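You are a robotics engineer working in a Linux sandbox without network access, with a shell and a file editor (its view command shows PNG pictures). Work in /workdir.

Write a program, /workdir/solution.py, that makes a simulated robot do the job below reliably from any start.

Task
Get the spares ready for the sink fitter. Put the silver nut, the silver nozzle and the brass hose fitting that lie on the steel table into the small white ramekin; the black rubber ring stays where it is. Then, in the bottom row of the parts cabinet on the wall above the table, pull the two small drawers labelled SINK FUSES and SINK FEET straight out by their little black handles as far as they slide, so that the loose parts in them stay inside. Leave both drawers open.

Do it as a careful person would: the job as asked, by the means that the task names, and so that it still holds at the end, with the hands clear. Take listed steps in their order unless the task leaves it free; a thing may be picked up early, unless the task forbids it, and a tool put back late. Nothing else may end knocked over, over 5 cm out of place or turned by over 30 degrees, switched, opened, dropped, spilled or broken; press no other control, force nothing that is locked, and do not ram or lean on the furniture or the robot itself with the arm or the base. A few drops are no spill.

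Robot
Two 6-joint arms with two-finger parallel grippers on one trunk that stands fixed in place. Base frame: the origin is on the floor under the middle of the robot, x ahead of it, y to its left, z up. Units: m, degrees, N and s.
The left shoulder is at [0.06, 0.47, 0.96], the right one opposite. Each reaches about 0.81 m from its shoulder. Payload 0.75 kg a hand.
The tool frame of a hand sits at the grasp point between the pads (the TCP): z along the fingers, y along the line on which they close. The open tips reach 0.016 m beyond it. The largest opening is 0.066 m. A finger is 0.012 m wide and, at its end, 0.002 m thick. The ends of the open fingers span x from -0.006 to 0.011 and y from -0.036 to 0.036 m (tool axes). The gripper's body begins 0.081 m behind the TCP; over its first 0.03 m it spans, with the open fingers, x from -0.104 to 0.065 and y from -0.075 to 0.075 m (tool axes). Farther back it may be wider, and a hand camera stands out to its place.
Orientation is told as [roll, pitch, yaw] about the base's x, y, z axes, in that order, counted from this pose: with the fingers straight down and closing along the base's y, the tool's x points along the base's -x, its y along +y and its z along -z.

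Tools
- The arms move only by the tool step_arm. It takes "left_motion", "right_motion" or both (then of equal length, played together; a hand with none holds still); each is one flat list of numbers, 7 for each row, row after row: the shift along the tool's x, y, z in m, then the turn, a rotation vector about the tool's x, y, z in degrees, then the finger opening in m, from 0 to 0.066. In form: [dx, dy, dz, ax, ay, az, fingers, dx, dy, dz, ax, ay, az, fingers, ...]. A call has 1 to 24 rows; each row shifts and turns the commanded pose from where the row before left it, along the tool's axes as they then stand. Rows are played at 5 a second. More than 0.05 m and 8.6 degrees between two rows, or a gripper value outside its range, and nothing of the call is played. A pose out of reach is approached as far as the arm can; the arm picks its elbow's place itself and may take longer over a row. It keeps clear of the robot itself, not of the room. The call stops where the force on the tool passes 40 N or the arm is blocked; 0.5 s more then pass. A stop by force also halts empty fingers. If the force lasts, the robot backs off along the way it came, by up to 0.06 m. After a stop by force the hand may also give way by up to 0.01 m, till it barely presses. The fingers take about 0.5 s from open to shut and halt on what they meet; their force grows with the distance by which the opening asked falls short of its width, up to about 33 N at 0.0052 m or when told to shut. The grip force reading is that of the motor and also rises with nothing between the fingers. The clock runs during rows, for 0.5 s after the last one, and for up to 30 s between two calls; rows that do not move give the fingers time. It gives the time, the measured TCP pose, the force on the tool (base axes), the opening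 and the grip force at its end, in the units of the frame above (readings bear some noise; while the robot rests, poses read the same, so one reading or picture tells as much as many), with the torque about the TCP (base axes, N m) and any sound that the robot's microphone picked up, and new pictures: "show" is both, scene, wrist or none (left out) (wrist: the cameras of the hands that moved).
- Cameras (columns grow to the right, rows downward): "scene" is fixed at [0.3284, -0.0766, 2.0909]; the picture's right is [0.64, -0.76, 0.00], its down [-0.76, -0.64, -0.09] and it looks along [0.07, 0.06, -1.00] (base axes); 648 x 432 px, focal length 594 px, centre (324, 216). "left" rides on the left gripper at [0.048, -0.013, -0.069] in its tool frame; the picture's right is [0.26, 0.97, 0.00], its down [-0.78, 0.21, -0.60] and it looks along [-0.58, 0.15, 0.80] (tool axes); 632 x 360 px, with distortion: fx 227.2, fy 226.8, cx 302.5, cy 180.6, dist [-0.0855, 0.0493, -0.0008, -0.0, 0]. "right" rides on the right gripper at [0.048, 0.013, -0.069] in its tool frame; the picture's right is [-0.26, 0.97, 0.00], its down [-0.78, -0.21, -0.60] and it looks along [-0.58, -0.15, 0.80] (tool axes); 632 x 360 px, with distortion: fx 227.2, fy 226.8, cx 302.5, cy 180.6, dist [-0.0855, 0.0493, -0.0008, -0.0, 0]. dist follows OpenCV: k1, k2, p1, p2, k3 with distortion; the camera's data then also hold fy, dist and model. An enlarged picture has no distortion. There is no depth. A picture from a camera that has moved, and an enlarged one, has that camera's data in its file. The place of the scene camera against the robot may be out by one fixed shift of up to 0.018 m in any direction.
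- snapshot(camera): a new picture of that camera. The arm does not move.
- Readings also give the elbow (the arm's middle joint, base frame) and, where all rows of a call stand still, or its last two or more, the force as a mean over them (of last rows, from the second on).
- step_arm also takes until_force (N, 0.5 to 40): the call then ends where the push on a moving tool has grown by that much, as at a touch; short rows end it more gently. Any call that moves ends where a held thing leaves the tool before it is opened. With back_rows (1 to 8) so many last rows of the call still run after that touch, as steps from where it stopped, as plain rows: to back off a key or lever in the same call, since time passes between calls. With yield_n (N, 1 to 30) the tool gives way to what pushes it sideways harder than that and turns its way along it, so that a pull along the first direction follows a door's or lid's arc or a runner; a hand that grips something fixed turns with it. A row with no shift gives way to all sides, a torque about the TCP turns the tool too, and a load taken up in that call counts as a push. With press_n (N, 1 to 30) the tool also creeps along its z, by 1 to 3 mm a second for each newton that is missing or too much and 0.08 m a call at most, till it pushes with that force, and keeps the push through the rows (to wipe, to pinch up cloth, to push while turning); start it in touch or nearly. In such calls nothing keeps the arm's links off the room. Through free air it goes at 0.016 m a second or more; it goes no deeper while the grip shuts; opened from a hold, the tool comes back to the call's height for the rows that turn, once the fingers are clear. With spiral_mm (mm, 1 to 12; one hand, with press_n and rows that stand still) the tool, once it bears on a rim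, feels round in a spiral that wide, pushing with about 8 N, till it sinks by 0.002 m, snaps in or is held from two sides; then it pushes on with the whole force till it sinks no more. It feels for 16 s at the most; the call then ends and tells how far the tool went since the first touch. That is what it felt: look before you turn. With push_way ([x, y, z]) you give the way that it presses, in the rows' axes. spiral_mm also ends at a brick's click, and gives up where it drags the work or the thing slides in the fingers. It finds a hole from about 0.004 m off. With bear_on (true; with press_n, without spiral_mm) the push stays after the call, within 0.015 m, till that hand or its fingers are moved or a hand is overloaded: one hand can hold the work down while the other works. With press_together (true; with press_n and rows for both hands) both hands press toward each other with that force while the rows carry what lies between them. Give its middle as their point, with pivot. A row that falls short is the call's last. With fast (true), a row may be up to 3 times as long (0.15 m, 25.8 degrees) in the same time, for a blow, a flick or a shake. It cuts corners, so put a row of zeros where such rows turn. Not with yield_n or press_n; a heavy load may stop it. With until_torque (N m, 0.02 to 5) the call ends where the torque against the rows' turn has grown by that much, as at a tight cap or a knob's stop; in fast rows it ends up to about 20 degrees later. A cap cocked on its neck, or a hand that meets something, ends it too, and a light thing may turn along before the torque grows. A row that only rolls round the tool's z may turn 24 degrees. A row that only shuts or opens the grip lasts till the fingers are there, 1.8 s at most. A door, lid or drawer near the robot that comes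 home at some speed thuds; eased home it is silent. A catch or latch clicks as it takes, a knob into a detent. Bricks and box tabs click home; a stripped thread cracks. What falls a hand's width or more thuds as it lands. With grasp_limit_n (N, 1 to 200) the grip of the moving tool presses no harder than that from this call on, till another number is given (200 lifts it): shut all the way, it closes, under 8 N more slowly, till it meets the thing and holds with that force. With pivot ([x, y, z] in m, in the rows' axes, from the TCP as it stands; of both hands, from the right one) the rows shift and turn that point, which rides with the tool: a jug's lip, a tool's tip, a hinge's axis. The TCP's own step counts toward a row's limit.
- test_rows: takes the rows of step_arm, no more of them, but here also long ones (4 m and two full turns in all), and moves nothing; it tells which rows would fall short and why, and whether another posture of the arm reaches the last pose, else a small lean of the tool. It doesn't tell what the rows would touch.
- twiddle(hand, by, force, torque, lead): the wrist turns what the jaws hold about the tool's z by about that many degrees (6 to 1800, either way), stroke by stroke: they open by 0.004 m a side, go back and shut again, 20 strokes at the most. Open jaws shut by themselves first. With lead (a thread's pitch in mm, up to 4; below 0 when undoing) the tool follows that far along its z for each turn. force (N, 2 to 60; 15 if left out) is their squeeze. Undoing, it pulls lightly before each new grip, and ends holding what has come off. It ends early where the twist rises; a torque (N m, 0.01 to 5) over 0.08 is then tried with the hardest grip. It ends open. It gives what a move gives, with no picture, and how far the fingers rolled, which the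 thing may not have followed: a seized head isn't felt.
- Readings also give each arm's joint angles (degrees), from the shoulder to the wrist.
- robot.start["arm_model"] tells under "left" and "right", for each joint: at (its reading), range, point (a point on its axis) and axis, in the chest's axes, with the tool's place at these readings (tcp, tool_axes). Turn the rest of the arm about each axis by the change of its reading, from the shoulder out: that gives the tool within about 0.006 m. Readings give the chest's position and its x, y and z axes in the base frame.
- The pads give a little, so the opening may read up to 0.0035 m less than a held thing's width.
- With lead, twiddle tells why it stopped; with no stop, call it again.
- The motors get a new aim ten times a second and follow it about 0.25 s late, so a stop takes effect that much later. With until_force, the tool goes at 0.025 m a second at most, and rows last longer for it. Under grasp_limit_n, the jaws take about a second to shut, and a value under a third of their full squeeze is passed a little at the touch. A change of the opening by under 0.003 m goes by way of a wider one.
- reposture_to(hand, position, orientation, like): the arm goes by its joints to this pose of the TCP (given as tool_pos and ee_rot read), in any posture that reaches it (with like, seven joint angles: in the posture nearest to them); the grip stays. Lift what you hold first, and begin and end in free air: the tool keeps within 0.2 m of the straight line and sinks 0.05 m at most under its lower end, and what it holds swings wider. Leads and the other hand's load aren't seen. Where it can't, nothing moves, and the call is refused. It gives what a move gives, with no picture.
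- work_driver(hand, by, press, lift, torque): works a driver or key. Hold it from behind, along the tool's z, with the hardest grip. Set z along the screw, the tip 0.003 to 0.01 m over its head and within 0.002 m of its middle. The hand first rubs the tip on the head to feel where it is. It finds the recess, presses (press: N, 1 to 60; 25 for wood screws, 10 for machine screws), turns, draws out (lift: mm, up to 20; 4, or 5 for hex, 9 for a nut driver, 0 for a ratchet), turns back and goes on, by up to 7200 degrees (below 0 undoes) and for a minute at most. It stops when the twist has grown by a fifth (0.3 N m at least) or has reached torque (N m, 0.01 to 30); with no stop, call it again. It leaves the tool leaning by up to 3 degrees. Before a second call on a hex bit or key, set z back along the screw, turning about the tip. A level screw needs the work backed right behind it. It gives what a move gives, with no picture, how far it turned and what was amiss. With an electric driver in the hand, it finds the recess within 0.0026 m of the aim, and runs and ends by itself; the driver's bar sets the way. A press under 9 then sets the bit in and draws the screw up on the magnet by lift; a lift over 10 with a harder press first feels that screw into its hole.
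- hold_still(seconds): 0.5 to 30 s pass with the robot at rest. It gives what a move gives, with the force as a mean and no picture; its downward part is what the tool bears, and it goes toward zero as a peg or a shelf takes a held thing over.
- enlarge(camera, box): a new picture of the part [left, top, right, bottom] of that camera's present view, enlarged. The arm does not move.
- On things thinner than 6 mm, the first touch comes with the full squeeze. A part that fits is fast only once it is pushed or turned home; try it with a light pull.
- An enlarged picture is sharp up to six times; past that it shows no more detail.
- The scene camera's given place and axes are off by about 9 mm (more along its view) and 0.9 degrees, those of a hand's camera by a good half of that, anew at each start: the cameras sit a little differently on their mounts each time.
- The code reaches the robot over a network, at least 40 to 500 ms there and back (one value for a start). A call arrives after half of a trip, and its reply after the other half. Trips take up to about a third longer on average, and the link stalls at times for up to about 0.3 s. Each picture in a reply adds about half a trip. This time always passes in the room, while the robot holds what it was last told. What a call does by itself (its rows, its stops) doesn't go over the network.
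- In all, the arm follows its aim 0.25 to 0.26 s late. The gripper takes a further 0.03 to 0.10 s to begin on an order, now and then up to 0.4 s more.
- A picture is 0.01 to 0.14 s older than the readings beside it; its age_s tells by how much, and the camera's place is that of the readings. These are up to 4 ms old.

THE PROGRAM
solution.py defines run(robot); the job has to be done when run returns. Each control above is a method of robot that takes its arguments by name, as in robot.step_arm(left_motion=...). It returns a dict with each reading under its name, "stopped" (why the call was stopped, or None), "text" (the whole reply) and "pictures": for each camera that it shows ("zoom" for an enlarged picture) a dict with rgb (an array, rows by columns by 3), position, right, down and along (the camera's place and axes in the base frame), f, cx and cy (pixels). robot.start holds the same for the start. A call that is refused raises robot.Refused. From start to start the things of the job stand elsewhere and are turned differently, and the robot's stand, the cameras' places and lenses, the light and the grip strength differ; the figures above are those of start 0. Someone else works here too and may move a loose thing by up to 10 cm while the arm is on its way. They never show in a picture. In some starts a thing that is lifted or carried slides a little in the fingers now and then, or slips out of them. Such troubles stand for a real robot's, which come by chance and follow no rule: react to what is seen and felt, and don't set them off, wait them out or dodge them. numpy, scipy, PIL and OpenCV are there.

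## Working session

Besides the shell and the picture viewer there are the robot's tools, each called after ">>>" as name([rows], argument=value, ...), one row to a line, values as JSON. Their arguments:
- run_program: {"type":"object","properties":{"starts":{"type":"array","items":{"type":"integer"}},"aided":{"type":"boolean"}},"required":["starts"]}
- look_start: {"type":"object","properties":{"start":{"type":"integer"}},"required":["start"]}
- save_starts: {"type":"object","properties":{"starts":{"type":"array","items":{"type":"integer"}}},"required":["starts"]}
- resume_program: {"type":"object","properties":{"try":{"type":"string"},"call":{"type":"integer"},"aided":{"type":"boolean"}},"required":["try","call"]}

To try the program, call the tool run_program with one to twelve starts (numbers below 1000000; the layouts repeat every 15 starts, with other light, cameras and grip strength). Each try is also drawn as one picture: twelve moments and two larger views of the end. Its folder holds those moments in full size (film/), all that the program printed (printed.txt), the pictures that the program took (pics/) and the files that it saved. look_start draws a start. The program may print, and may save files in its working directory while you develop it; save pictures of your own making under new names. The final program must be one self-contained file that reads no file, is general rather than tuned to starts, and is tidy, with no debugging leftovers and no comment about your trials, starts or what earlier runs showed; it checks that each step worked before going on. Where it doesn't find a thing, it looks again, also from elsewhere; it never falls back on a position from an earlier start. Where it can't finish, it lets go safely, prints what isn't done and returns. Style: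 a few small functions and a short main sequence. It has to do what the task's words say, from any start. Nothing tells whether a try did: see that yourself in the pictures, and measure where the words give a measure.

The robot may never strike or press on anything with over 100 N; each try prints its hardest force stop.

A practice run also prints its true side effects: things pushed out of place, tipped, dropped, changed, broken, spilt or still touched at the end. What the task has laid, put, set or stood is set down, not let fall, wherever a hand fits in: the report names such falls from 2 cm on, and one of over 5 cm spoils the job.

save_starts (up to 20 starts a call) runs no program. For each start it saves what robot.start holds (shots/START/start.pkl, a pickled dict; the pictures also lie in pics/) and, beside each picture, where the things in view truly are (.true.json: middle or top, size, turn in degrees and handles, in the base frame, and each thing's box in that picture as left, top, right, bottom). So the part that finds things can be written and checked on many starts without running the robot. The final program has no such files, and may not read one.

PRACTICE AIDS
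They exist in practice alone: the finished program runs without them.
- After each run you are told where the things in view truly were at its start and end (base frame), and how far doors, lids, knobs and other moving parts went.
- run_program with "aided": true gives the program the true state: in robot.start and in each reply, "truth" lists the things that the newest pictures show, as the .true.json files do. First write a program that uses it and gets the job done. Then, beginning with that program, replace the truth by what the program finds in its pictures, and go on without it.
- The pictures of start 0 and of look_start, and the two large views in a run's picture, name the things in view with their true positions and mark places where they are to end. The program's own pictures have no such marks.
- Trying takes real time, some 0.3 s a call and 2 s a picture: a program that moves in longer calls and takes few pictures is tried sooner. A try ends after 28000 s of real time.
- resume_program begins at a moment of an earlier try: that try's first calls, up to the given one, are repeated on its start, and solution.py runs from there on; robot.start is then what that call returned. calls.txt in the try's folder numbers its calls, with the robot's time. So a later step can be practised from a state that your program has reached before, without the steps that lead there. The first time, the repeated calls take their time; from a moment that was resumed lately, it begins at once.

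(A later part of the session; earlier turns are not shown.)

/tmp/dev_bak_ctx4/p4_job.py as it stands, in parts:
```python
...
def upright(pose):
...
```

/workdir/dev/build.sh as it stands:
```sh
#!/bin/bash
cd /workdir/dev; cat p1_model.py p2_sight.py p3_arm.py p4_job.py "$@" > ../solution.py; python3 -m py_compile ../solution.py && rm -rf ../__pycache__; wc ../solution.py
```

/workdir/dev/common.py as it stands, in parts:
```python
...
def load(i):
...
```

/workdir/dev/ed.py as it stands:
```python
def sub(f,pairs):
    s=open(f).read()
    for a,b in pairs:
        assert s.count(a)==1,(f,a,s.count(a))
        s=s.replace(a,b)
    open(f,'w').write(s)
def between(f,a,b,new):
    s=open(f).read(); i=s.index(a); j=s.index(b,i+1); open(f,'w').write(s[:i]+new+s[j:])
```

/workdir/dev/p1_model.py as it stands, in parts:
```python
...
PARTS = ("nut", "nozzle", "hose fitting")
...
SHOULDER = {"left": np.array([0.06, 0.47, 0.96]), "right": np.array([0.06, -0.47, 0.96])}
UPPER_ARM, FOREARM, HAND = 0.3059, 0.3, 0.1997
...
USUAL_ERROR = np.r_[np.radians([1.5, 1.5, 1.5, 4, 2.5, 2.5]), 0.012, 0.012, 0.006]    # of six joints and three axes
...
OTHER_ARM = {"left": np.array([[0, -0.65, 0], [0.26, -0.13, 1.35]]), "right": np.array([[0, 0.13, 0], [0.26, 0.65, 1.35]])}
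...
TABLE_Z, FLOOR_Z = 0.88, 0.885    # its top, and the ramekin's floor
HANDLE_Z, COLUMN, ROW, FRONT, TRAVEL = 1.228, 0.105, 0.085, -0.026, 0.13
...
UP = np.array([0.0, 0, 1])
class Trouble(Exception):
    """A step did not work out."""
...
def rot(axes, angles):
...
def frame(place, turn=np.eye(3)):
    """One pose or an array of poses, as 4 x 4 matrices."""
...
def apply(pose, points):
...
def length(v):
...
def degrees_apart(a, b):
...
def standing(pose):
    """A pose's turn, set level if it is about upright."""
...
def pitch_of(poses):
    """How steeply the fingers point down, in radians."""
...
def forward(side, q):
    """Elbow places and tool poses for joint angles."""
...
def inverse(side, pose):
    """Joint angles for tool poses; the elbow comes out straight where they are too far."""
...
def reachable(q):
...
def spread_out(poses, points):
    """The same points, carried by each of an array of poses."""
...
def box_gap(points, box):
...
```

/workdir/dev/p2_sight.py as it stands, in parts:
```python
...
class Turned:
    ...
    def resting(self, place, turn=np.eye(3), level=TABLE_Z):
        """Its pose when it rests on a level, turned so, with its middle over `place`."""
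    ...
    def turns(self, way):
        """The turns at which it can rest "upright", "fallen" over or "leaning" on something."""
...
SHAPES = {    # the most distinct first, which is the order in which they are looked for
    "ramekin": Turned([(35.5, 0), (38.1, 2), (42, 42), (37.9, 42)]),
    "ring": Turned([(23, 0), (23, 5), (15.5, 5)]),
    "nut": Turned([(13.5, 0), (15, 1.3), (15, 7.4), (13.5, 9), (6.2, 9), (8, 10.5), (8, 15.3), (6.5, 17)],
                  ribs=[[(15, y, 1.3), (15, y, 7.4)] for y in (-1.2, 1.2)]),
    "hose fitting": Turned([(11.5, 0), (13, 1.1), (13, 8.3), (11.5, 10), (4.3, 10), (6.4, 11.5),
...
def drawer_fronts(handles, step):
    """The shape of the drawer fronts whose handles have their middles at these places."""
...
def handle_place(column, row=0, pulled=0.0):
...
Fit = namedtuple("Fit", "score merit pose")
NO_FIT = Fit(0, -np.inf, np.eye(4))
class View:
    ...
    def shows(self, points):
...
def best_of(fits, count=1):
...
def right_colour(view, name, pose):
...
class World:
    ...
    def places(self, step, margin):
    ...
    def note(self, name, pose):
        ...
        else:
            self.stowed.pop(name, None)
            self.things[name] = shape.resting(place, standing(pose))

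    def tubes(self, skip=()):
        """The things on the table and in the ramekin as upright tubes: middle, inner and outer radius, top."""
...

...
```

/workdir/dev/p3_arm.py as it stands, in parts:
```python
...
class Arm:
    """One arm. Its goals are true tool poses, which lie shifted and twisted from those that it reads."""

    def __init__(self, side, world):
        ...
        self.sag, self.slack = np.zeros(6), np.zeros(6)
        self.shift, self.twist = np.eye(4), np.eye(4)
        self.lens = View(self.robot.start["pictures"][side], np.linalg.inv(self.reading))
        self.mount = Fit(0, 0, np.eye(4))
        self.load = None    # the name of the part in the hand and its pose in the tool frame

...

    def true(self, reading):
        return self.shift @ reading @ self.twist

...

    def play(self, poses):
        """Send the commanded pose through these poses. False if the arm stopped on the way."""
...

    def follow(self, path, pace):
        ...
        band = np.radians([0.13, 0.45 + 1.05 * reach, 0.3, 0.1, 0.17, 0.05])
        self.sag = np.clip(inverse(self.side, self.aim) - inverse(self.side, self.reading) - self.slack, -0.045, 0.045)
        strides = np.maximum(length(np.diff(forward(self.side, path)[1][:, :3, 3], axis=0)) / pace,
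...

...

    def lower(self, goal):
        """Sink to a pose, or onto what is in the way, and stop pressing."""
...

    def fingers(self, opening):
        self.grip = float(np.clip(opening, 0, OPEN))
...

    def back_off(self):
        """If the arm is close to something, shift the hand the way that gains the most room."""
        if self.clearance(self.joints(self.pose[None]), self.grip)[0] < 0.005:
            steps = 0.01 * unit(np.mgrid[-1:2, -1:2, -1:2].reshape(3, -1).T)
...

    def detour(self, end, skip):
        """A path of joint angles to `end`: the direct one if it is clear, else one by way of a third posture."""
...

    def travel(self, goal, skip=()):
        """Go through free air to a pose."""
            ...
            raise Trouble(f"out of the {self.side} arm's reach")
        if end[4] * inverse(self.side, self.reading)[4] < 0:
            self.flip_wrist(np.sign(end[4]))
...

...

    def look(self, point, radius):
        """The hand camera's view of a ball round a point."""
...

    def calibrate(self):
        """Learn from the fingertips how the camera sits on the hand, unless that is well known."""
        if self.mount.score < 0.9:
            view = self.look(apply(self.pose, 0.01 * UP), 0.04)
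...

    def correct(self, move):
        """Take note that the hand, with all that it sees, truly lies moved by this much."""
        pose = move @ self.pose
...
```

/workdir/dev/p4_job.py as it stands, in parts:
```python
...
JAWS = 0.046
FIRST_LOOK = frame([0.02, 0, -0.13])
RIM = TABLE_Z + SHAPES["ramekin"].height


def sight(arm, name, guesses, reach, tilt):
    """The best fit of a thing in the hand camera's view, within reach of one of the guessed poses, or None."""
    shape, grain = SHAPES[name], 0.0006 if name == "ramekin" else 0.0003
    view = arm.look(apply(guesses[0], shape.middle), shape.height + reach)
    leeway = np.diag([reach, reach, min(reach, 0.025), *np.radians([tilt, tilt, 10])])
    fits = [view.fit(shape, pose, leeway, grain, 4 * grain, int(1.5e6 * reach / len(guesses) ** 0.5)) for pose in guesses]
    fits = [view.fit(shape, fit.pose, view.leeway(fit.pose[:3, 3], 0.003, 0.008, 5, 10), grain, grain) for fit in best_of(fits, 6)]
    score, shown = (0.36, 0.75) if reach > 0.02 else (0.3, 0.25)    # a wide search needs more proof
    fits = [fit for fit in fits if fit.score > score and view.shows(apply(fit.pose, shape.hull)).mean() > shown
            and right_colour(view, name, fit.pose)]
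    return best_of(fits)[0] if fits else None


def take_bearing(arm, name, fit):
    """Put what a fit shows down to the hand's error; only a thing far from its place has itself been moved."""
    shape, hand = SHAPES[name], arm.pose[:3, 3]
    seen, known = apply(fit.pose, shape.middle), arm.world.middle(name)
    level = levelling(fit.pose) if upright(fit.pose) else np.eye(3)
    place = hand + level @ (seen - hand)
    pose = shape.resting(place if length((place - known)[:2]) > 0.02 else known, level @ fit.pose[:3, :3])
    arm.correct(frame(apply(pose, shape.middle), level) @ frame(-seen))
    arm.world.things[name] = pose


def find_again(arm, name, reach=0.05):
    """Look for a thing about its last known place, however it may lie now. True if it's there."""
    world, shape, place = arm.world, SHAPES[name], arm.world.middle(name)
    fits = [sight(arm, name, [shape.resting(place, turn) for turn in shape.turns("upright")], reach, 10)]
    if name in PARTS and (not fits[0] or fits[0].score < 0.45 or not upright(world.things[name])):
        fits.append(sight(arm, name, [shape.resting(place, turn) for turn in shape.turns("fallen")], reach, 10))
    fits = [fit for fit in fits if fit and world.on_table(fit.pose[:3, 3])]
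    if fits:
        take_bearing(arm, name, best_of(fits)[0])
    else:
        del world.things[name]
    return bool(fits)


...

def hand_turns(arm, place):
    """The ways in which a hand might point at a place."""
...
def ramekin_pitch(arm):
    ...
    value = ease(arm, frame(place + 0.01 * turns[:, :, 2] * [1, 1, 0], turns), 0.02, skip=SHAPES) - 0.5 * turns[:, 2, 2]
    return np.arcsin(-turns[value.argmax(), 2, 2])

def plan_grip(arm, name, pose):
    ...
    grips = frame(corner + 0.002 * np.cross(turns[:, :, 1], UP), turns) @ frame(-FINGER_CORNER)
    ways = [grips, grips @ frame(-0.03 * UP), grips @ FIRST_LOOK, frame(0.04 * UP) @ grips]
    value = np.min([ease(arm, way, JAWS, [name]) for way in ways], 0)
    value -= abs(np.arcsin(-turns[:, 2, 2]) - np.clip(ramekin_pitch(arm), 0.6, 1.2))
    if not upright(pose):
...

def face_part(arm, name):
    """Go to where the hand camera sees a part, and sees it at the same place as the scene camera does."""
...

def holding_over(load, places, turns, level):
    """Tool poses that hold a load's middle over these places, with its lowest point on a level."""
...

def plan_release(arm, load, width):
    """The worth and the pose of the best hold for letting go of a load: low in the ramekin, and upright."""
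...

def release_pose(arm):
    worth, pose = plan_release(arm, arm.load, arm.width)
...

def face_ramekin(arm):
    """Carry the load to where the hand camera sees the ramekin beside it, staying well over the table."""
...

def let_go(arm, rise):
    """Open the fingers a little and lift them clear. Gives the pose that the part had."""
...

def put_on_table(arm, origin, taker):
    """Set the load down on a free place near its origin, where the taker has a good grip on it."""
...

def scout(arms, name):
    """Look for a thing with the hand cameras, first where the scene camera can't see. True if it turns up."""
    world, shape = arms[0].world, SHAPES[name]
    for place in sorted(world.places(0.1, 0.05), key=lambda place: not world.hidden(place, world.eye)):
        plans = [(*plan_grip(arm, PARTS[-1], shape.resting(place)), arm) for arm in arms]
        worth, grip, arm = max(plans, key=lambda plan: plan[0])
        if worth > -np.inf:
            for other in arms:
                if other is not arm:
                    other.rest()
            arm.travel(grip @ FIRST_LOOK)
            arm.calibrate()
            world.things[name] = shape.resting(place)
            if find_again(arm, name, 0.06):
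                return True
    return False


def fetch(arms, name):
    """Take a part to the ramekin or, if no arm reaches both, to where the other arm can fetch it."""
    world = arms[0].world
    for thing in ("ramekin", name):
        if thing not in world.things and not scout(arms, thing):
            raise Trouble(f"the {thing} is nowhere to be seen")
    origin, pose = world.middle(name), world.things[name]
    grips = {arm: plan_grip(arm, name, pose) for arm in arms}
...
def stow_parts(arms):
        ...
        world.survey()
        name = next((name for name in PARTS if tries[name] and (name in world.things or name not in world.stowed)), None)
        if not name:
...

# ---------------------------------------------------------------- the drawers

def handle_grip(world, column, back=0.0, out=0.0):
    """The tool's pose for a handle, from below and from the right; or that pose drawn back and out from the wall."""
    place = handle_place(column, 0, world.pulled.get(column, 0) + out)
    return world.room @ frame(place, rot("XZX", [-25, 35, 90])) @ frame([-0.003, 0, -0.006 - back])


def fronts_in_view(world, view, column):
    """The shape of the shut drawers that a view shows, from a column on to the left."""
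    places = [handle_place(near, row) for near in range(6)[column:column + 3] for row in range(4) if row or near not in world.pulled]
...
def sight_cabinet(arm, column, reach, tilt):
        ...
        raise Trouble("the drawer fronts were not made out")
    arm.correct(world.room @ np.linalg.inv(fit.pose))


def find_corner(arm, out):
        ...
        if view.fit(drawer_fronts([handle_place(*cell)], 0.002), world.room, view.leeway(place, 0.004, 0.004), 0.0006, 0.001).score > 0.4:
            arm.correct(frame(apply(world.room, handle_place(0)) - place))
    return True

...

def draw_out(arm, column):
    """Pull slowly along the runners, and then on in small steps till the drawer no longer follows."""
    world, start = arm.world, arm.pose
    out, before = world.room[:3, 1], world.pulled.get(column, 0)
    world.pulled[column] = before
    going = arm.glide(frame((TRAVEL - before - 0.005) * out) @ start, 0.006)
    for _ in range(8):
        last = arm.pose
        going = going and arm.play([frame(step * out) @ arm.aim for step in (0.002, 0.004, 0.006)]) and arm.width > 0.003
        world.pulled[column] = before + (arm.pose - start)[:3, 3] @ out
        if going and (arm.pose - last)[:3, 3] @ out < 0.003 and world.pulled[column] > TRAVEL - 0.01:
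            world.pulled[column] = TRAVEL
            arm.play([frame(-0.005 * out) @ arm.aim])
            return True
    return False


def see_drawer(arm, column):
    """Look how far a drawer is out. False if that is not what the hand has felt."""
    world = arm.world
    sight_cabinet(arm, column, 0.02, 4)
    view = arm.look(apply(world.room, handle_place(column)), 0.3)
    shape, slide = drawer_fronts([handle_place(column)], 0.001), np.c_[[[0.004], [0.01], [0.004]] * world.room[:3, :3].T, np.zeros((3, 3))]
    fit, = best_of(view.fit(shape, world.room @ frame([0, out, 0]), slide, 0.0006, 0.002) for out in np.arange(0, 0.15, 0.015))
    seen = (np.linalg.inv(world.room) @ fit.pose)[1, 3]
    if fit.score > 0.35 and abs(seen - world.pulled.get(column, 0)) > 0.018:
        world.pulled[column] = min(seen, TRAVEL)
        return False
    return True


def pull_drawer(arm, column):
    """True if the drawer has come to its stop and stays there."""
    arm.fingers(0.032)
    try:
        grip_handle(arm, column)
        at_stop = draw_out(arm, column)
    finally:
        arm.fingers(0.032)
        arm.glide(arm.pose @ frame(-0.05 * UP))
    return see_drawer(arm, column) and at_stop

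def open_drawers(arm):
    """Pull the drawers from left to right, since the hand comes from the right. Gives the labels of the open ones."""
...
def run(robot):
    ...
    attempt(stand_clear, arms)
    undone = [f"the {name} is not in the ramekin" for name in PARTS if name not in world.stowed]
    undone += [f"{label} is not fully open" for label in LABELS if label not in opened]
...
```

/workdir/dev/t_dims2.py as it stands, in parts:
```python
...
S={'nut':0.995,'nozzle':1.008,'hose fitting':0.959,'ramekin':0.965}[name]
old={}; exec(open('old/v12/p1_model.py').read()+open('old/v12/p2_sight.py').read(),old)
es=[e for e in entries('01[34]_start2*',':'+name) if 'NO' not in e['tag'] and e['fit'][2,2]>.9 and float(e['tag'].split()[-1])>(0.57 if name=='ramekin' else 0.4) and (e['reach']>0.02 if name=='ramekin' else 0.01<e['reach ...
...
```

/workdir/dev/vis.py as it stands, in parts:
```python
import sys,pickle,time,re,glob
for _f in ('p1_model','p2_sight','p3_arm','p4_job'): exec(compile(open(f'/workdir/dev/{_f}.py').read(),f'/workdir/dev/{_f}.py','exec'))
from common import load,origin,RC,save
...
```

```bash
cd /workdir/dev; cat > /tmp/e2.py <<'EOF'
import sys; sys.path.insert(0,'/workdir/dev')
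from ed import *
sub('p2_sight.py',[("            self.stowed.pop(name, None)\n",""),
('''    def tubes(self, skip=()):''','''    def left_out(self):
        """The parts that aren't known to be in the ramekin."""
        return [name for name in PARTS if name in self.things or name not in self.stowed]

    def tubes(self, skip=()):''')])
f='p3_arm.py'
sub(f,[
('"""One arm. Its goals are true tool poses, which lie shifted and twisted from those that it reads."""',
 '"""One arm. Its goals are true tool poses; it learns from its camera how far its readings are off them."""'),
("        self.shift, self.twist = np.eye(4), np.eye(4)\n","        self.offsets, self.shift, self.bearings = np.zeros(6), np.zeros(3), []\n"),
("        self.mount = Fit(0, 0, np.eye(4))\n","        self.mount = NO_FIT\n"),
])
between(f,"    def true(self, reading):","    def play(self, poses):",'''    def true(self, q):
        """Where the elbow and the tool truly are when the joints read so."""
        elbow, tool = forward(self.side, q + self.offsets)
        return elbow + self.shift, frame(self.shift) @ tool

    @property
    def angles(self):
        return inverse(self.side, self.reading)

    @property
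    def pose(self):
        return self.true(self.angles)[1]

    def joints(self, poses):
        return inverse(self.side, frame(-self.shift) @ poses) - self.offsets

    def take_bearing(self, seen, known, turns):
        """Take note that what the hand sees at one pose lies at another, and fit its errors to all such notes.

        `turns` tells about which of the three axes the sighting shows a turn. The newest place is met exactly.
        """
        weights = np.r_[np.full(3, 1 / 0.0025), np.divide(turns, np.radians(1.5))]
        self.bearings.append((self.angles, np.linalg.inv(self.pose) @ seen, known, weights))
        q, in_hand, known, weights = map(np.array, zip(*self.bearings))

        def misses(errors):
            seen = frame(errors[6:]) @ forward(self.side, q + errors[:6])[1] @ in_hand
            return np.c_[(seen - known)[:, :3, 3], Rotation.from_matrix((seen @ np.linalg.inv(known))[:, :3, :3]).as_rotvec()]

        errors = USUAL_ERROR * least_squares(lambda x: np.r_[(weights * misses(USUAL_ERROR * x)).ravel(), x], np.zeros(9), loss="soft_l1").x
        self.offsets, self.shift = errors[:6], errors[6:] - misses(errors)[-1, :3]

    def clearance(self, q, opening, skip=()):
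        """Least gap, for each row of joint angles, between the arm with its load and all else."""
        balls, (elbow, tool) = hand_balls(opening, self.load), self.true(q)
        links = [np.linspace(elbow, end, 8, axis=1) for end in (apply(tool, -HAND * UP), (elbow + SHOULDER[self.side]) / 2)]
        points = np.concatenate([spread_out(tool, balls[:, :3]), *links], 1)
        gaps = np.minimum(self.world.gaps(points, skip), box_gap(points, OTHER_ARM[self.side]))
        return (gaps - np.r_[balls[:, 3], np.full(16, 0.045)]).min(1)

''')
sub(f,[("inverse(self.side, self.aim) - inverse(self.side, self.reading) - self.slack","inverse(self.side, self.aim) - self.angles - self.slack"),
("self.clearance(self.joints(self.pose[None]), self.grip)[0]","self.clearance(self.angles[None], self.grip)[0]"),
("if end[4] * inverse(self.side, self.reading)[4] < 0:","if end[4] * self.angles[4] < 0:"),
])
between(f,"    def lower(self, goal):","    def fingers(self, opening):",'''    def relax(self):
        """Stop pressing on whatever the hand touches."""
        self.slack = np.zeros(6)
        self.play([forward(self.side, self.angles + self.sag)[1]])

    def lower(self, goal):
        """Sink to a pose, or onto what is in the way."""
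        self.glide(frame(0.008 * UP) @ goal, 0.008)
        height, before = (self.pose - goal)[2, 3], np.inf
        while 0.003 < height < before - 0.002:
            self.glide(frame(max(height - 0.008, 0) * UP) @ goal, 0.008)
            height, before = (self.pose - goal)[2, 3], height
        self.relax()

''')
between(f,"    def detour(self, end, skip):","    def travel(self, goal, skip=()):",'''    def detour(self, end):
        """A path of joint angles to `end`: the direct one if it is clear, else a short one by way of a third posture."""
        start, random, plans = self.angles, np.random.default_rng(0), []
        first, last = self.clearance(np.array([start, end]), self.grip)
        for spread in np.linspace(0, 0.4, 200):
            via = (start + end) / 2 + spread * random.normal(size=6)
            if spread and (not reachable(via) or via[4] * end[4] < 0 or via[2] < min(start[2], end[2])):
                continue
            path = np.r_[np.linspace(start, via, 16), np.linspace(via, end, 16)[1:]]
            way = np.r_[0, np.cumsum(length(np.diff(self.true(path)[1][:, :3, 3], axis=0)))]
            gaps, wanted = self.clearance(path, self.grip), np.minimum(first + 0.1 * way, last + 0.1 * (way[-1] - way))
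            tight, touch = (np.minimum(wanted, 0.025) - gaps).max(), min(first, last, 0) - gaps.min()
            if touch < 0.01:
                plans.append((tight + 5 * max(touch, 0) + 0.05 * way[-1] + 0.005 * spread, path))
            if not spread and tight < 0.002:
                break
        if not plans:
            raise Trouble(f"no clear way for the {self.side} arm")
        return min(plans, key=lambda plan: plan[0])[1]

''')
between(f,"    def travel(self, goal, skip=()):","    def look(self, point, radius):",'''    def travel(self, goal):
        """Go through free air to a pose."""
        end = self.joints(goal)
        if not reachable(end):
            raise Trouble(f"out of the {self.side} arm's reach")
        if end[4] * self.angles[4] < 0:
            self.flip_wrist(np.sign(end[4]))
        for _ in range(4):
            if self.follow(self.detour(end), 0.022 if self.load else 0.035) or length((goal - self.pose)[:3, 3]) < 0.02:
                return
        raise Trouble(f"the {self.side} arm keeps being stopped")

    def folded(self, lean, bend, wrist):
        """Joint angles that hold the hand over the robot's own plate, clear of the room."""
        return np.radians([-70 if self.side == "left" else 70, lean, bend, 0, wrist, 0])

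    def flip_wrist(self, way):
        """Bend the wrist through straight to its other side: down for the table, up for the drawers."""
        self.travel(self.true(self.folded(-10, 102, -30 * way))[1])
        goal = forward(self.side, self.folded(-10, 102, 30 * way))[1]
        turn = Rotation.from_matrix(goal[:3, :3] @ np.diag([-1.0, 1, -1])).as_euler("xyz", degrees=True)
        like = [70, -21, 0, 113, 0, 30 * way, 0]
        self.order("reposture_to", hand=self.side, position=goal[:3, 3].tolist(), orientation=turn.tolist(), like=like)
        self.aim = goal
        if degrees_apart(goal, self.reading) > 10:
            self.aim = self.reading
            raise Trouble(f"the {self.side} wrist did not come round")

    def rest(self):
        goal = self.true(self.folded(-16, 107, 74))[1]
        if length((goal - self.pose)[:3, 3]) > 0.04:
            self.back_off()
            self.travel(goal)

''')
s=open(f).read(); s=s[:s.index("\n    def correct(self, move):")]; open(f,'w').write(s)
sub(f,[("        if self.mount.score < 0.9:","        if self.mount.score < 0.9 and not self.load:")])

f='p4_job.py'
between(f,"FIRST_LOOK = ","def hand_turns(arm, place):",'''RIM = TABLE_Z + SHAPES["ramekin"].height
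GRAIN = {**dict.fromkeys(PARTS, 0.0003), "ramekin": 0.0006}


def find(arm, name, place, reach):
    """The best fit of a thing, however it may lie, that the hand camera shows within reach of a place."""
    shape, grain, fits = SHAPES[name], GRAIN[name], [NO_FIT]
    view = arm.look(place, shape.height + reach)
    tilt = min(250 * reach, 10)
    leeway = np.diag([reach, reach, min(reach, 0.025), *np.radians([tilt, tilt, 13])])
    for way in ("upright", "fallen") if name in PARTS else ("upright",):
        guesses = [shape.resting(place, turn) for turn in shape.turns(way)]
        tries = int(1.5e6 * reach / len(guesses) ** 0.5)
        for fit in best_of((view.fit(shape, pose, leeway, grain, 4 * grain, tries) for pose in guesses), 6):
            fit = view.fit(shape, fit.pose, view.leeway(fit.pose[:3, 3], 0.003, 0.008, 4, 13), grain, grain)
            whole = view.shows(apply(fit.pose, shape.hull)).mean() > 0.75
            if whole and arm.world.off_table(fit.pose[:3, 3]) < 0.02 and right_colour(view, name, fit.pose):
                fits.append(fit)
        if best_of(fits)[0].score > 0.45 and upright(arm.world.things.get(name, np.eye(4))):
            break
    return best_of(fits)[0]


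def track(arm, name, pose, reach, tilt):
    """The fit of a thing close to where the hand expects it."""
    shape, grain = SHAPES[name], GRAIN[name]
    view = arm.look(apply(pose, shape.middle), shape.height + reach)
    leeway = np.diag([reach, reach, reach, *np.radians([tilt, tilt, 13])])
    return view.fit(shape, pose, leeway, grain, 3 * grain, 20000, 20, toll=0.04)


def steer_by(arm, name, fit):
    """Learn from a fit of a thing on the table how far off the hand truly is."""
    shape, place = SHAPES[name], arm.world.middle(name)
    arm.world.things[name] = known = shape.resting(place, standing(fit.pose))
    arm.take_bearing(fit.pose @ frame(shape.middle), known @ frame(shape.middle), np.multiply([1, 1, 0], upright(known)))


def close_in(arm, name, goal, within, reach):
    """Go to a pose beside a thing. True if the picture agrees that the hand is there."""
    arm.settle(goal, within)
    fit = track(arm, name, arm.world.things[name], reach, 3)
    if fit.score < 0.2:
        raise Trouble(f"lost sight of the {name}")
    steer_by(arm, name, fit)
    return length((goal - arm.pose)[:3, 3]) < within + 0.0005


''')
sub(f,[("    return np.arcsin(-turns[value.argmax(), 2, 2])","    return pitch_of(turns[value.argmax()])"),
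("grips @ FIRST_LOOK, frame","grips @ frame(-0.06 * UP), frame"),
("abs(np.arcsin(-turns[:, 2, 2]) - np.clip","abs(pitch_of(turns) - np.clip"),
])
between(f,"def face_part(arm, name):","def holding_over(",'''def plan_look(arm, place, tried=()):
    """The worth and the pose of a steep look at a place, past the fingers, and from elsewhere than before."""
    side = arm.lens.eye[1]
    spots = np.array([[0, 5 * side, 0.1], [0.02, -7 * side, 0.1]])
    poses = (frame(place, hand_turns(arm, place))[:, None] @ frame(-spots)).reshape(-1, 4, 4)
    value = np.minimum(ease(arm, poses, arm.grip), ease(arm, frame(-0.015 * UP) @ poses, arm.grip))
    value -= 2 * abs(pitch_of(poses) - 1.15) + sum(3 * (length((poses - pose)[:, :3, 3]) < 0.06) for pose in tried)
    if arm.load:
        value -= 20 * np.maximum(arm.world.off_table(poses[:, :3, 3]), -0.08)
    return value.max(), poses[value.argmax()]


def face(arm, name):
    """Go to where the hand camera sees a thing, and sees it where the scene camera does."""
    world, reach, tried = arm.world, 0.02 if arm.bearings else 0.04, []
    for _ in range(3):
        place = world.middle(name)
        worth, pose = plan_look(arm, place, tried)
        if worth == -np.inf:
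            raise Trouble(f"the {arm.side} arm has no view of the {name}")
        arm.travel(pose)
        arm.calibrate()
        near = find(arm, name, place, reach)
        if near.score > 0.5 or near.score > max(0.3, find(arm, name, place, 0.06).score - 0.08):
            return steer_by(arm, name, near)
        arm.rest()
        seen = world.survey([thing for thing in SHAPES if not arm.load or thing != arm.load[0]])
        if name not in seen:
            world.things.pop(name)
        if name not in world.things:
            break
        if length(world.middle(name) - place) < 0.008:
            reach, tried = 0.05, tried + [pose]
    raise Trouble(f"the {name} is no longer where it was")


def pick_up(arm, name):
    world, shape = arm.world, SHAPES[name]
    arm.fingers(JAWS)
    face(arm, name)
    worth, grip = plan_grip(arm, name, world.things[name])
    if worth == -np.inf:
        raise Trouble(f"the {arm.side} arm has no grip on the {name}")
    arm.travel(grip @ frame(-0.06 * UP))
    close_in(arm, name, grip @ frame(-0.06 * UP), 0.008, 0.016)
    close_in(arm, name, grip @ frame(-0.025 * UP), 0.004, 0.008)
    any(close_in(arm, name, grip, 0.0015, 0.004) for _ in range(4))
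    held = np.linalg.inv(arm.pose) @ world.things[name]
    arm.fingers(0)
    if arm.width < 0.007:
        arm.fingers(JAWS)
        raise Trouble(f"the fingers missed the {name}")
    arm.load = name, frame([0, -apply(held, shape.middle)[1], 0]) @ held
    del world.things[name]
    world.stowed.pop(name, None)
    arm.glide(frame(0.04 * UP) @ arm.pose)


def check_load(arm):
    """See whether the part has slid in the fingers."""
    name, held = arm.load
    fit = track(arm, name, arm.pose @ held, 0.01, 25)
    if fit.score > 0.3:
        arm.load = name, np.linalg.inv(arm.pose) @ fit.pose


''')
between(f,"def plan_release(arm, load, width):","def release_pose(arm):",'''def rise_to_clear(world, poses, balls):
    """By how much each pose has to be raised till the balls that it carries are clear of all things."""
    points, margins, rise = spread_out(poses, balls[:, :3]), balls[:, 3] + 0.002, np.zeros(len(poses))
    for place, inner, outer, top in world.tubes():
        out = length(points[..., :2] - place[:2])
        over = (out > inner - margins) & (out < outer + margins)
        rise = np.maximum(rise, (over * (top + margins - points[..., 2])).max(1))
    return rise


def plan_release(arm, load, width):
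    """The worth and the pose of the best hold for letting go of a load: low in the ramekin, and upright."""
    (name, held), balls, plans = load, hand_balls(width + 0.006, load), []
    slots, worth = free_slots(arm.world, name)
    for turn in hand_turns(arm, arm.world.middle("ramekin")):
        poses = holding_over(load, slots, turn, FLOOR_Z + 0.001)
        falls = rise_to_clear(arm.world, poses, balls)
        value = worth - 90 * falls - min(np.arccos(np.clip(turn[2] @ held[:3, 2], -1, 1)), 0.8) ** 2
        plans += [(value[k], frame(falls[k] * UP) @ poses[k]) for k in np.argsort(-value)[:4]]
    value, poses = map(np.array, zip(*plans))
    value += np.minimum(ease(arm, poses, width, SHAPES), ease(arm, frame(0.05 * UP) @ poses, width, SHAPES))
    return value.max(), poses[value.argmax()]


''')
between(f,"def face_ramekin(arm):","def let_go(arm, rise):","")
between(f,"def let_go(arm, rise):","def put_on_table(",'''def let_go(arm):
    """Open the fingers a little and lift them clear."""
    (name, held), arm.load = arm.load, None
    arm.world.note(name, arm.pose @ held)
    arm.fingers(arm.width + 0.009)
    arm.glide(frame(0.06 * UP) @ arm.pose, 0.008)


def put_in_ramekin(arm):
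    """Lower the load into the ramekin and let go; if it is held up on the way, look again and try again."""
    for short in (0.01, 0.01, 0.02):
        face(arm, "ramekin")
        for _ in range(2):
            check_load(arm)
            goal = release_pose(arm)
            arm.travel(over_rim(arm, goal, 0.012))
            close_in(arm, "ramekin", over_rim(arm, goal, 0.012), 0.005, 0.01)
        arm.lower(goal)
        if (arm.pose - goal)[2, 3] < short:
            return let_go(arm)
        arm.glide(over_rim(arm, arm.pose, 0.012))
    raise Trouble(f"the {arm.load[0]} doesn't go into the ramekin")


def set_down(arm):
    """Set the load on the table, straight below."""
    name, held = arm.load
    arm.lower(holding_over(arm.load, apply(arm.pose @ held, SHAPES[name].middle), arm.pose[:3, :3], TABLE_Z - 0.004))
    let_go(arm)


''')
between(f,"def scout(arms, name):","    origin, pose = world.middle(name)",'''def scout(arms, name):
    """Look for a thing with the hand cameras, first where the scene camera can't see."""
    world = arms[0].world
    for place in sorted(world.places(0.1, 0.05), key=world.in_sight):
        plans = {arm: plan_look(arm, place) for arm in arms}
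        other, arm = sorted(arms, key=lambda arm: plans[arm][0])
        if plans[arm][0] > -np.inf:
            other.rest()
            arm.travel(plans[arm][1])
            arm.calibrate()
            fit = find(arm, name, place, 0.06)
            if fit.score > 0.42:
                return world.note(name, fit.pose)
    raise Trouble(f"the {name} is nowhere to be seen")


def fetch(arms, name):
    """Take a part to the ramekin or, if no arm reaches both, to where the other arm can fetch it."""
    world = arms[0].world
    for thing in ("ramekin", name):
        if thing not in world.things:
            scout(arms, thing)
    if name not in world.things:
        return
''')
sub(f,[("next((name for name in PARTS if tries[name] and (name in world.things or name not in world.stowed)), None)","next((name for name in world.left_out() if tries[name]), None)"),
("for name in PARTS if name not in world.stowed]","for name in world.left_out()]"),
])
between(f,"def handle_grip(","def fronts_in_view(",'''def handle_grip(world, column, back=0.0, out=0.0):
    """The tool's pose for a handle, from below and from the right; or that pose drawn back and out from the wall."""
    pulled = world.pulled.get(column, 0)
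    turn = rot("XZX", [-25, 35 + SWING * pulled, 90])
    return world.room @ frame(handle_place(column, 0, pulled + out), turn) @ frame([-0.003, 0, -0.006 - back])


''')
sub(f,[("---------------- the drawers\n\n","---------------- the drawers\n\nSWING = 110    # degrees that the hand turns for each metre of pull, which keeps the elbow bent\n\n\n"),
("    arm.correct(world.room @ np.linalg.inv(fit.pose))\n","    handle = frame(handle_place(column, 0, world.pulled.get(column, 0)))\n    arm.take_bearing(fit.pose @ handle, world.room @ handle, [1, 1, 1])\n"),
("            arm.correct(frame(apply(world.room, handle_place(0)) - place))\n","            arm.bearings.pop()\n            arm.take_bearing(world.room @ frame(handle_place(*cell)), world.room @ frame(handle_place(0)), [1, 1, 1])\n"),
])
between(f,"def draw_out(arm, column):","def open_drawers(arm):",'''def draw_out(arm, column):
    """Pull slowly along the runners, stretch by stretch, and then in small steps. True if it felt the stop."""
    world, out = arm.world, arm.world.room[:3, 1]
    shut = arm.pose[:3, 3] @ out - world.pulled.setdefault(column, 0)
    for _ in range(16):
        before = world.pulled[column]
        step = np.clip(TRAVEL - 0.005 - before, 0.006, 0.035)
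        arm.glide(frame(step * out) @ arm.pose @ frame([0, 0, 0], rot("y", SWING * step)), step / 7)
        world.pulled[column] = arm.pose[:3, 3] @ out - shut
        stuck = world.pulled[column] < before + 0.003
        if stuck or step > 0.012:
            arm.relax()
        if stuck or arm.width < 0.003:
            break
    return stuck and arm.width > 0.003


def see_drawer(arm, column):
    """Look how far a drawer is out."""
    world = arm.world
    sight_cabinet(arm, column, 0.02, 4)
    view = arm.look(apply(world.room, handle_place(column)), 0.3)
    shape, slide = drawer_fronts([handle_place(column)], 0.001), np.c_[[[0.004], [0.01], [0.004]] * world.room[:3, :3].T, np.zeros((3, 3))]
    fit, = best_of(view.fit(shape, world.room @ frame([0, out, 0]), slide, 0.0006, 0.002) for out in np.arange(0, 0.15, 0.015))
    if fit.score > 0.35:
        world.pulled[column] = min((np.linalg.inv(world.room) @ fit.pose)[1, 3], TRAVEL)


def pull_drawer(arm, column):
    """True if the drawer has come to its stop and stays there."""
    arm.fingers(0.032)
    try:
        grip_handle(arm, column)
        at_stop = draw_out(arm, column)
    finally:
        arm.fingers(0.032)
        arm.glide(arm.pose @ frame(-0.05 * UP))
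    see_drawer(arm, column)
    return at_stop and arm.world.pulled[column] > TRAVEL - 0.008


''')
EOF
python3 /tmp/e2.py; grep -n "skip" p3_arm.py p4_job.py | head -30
```

```text
p3_arm.py:70:    def clearance(self, q, opening, skip=()):
p3_arm.py:75:        gaps = np.minimum(self.world.gaps(points, skip), box_gap(points, OTHER_ARM[self.side]))
p4_job.py:62:def ease(arm, poses, opening, skip=()):
p4_job.py:67:        q, gap = q[able], arm.clearance(q[able], opening, skip)
p4_job.py:77:    value = ease(arm, frame(place + 0.01 * turns[:, :, 2] * [1, 1, 0], turns), 0.02, skip=SHAPES) - 0.5 * turns[:, 2, 2]
p4_job.py:175:    for place, inner, outer, _ in world.tubes(skip=["ramekin"]):
```

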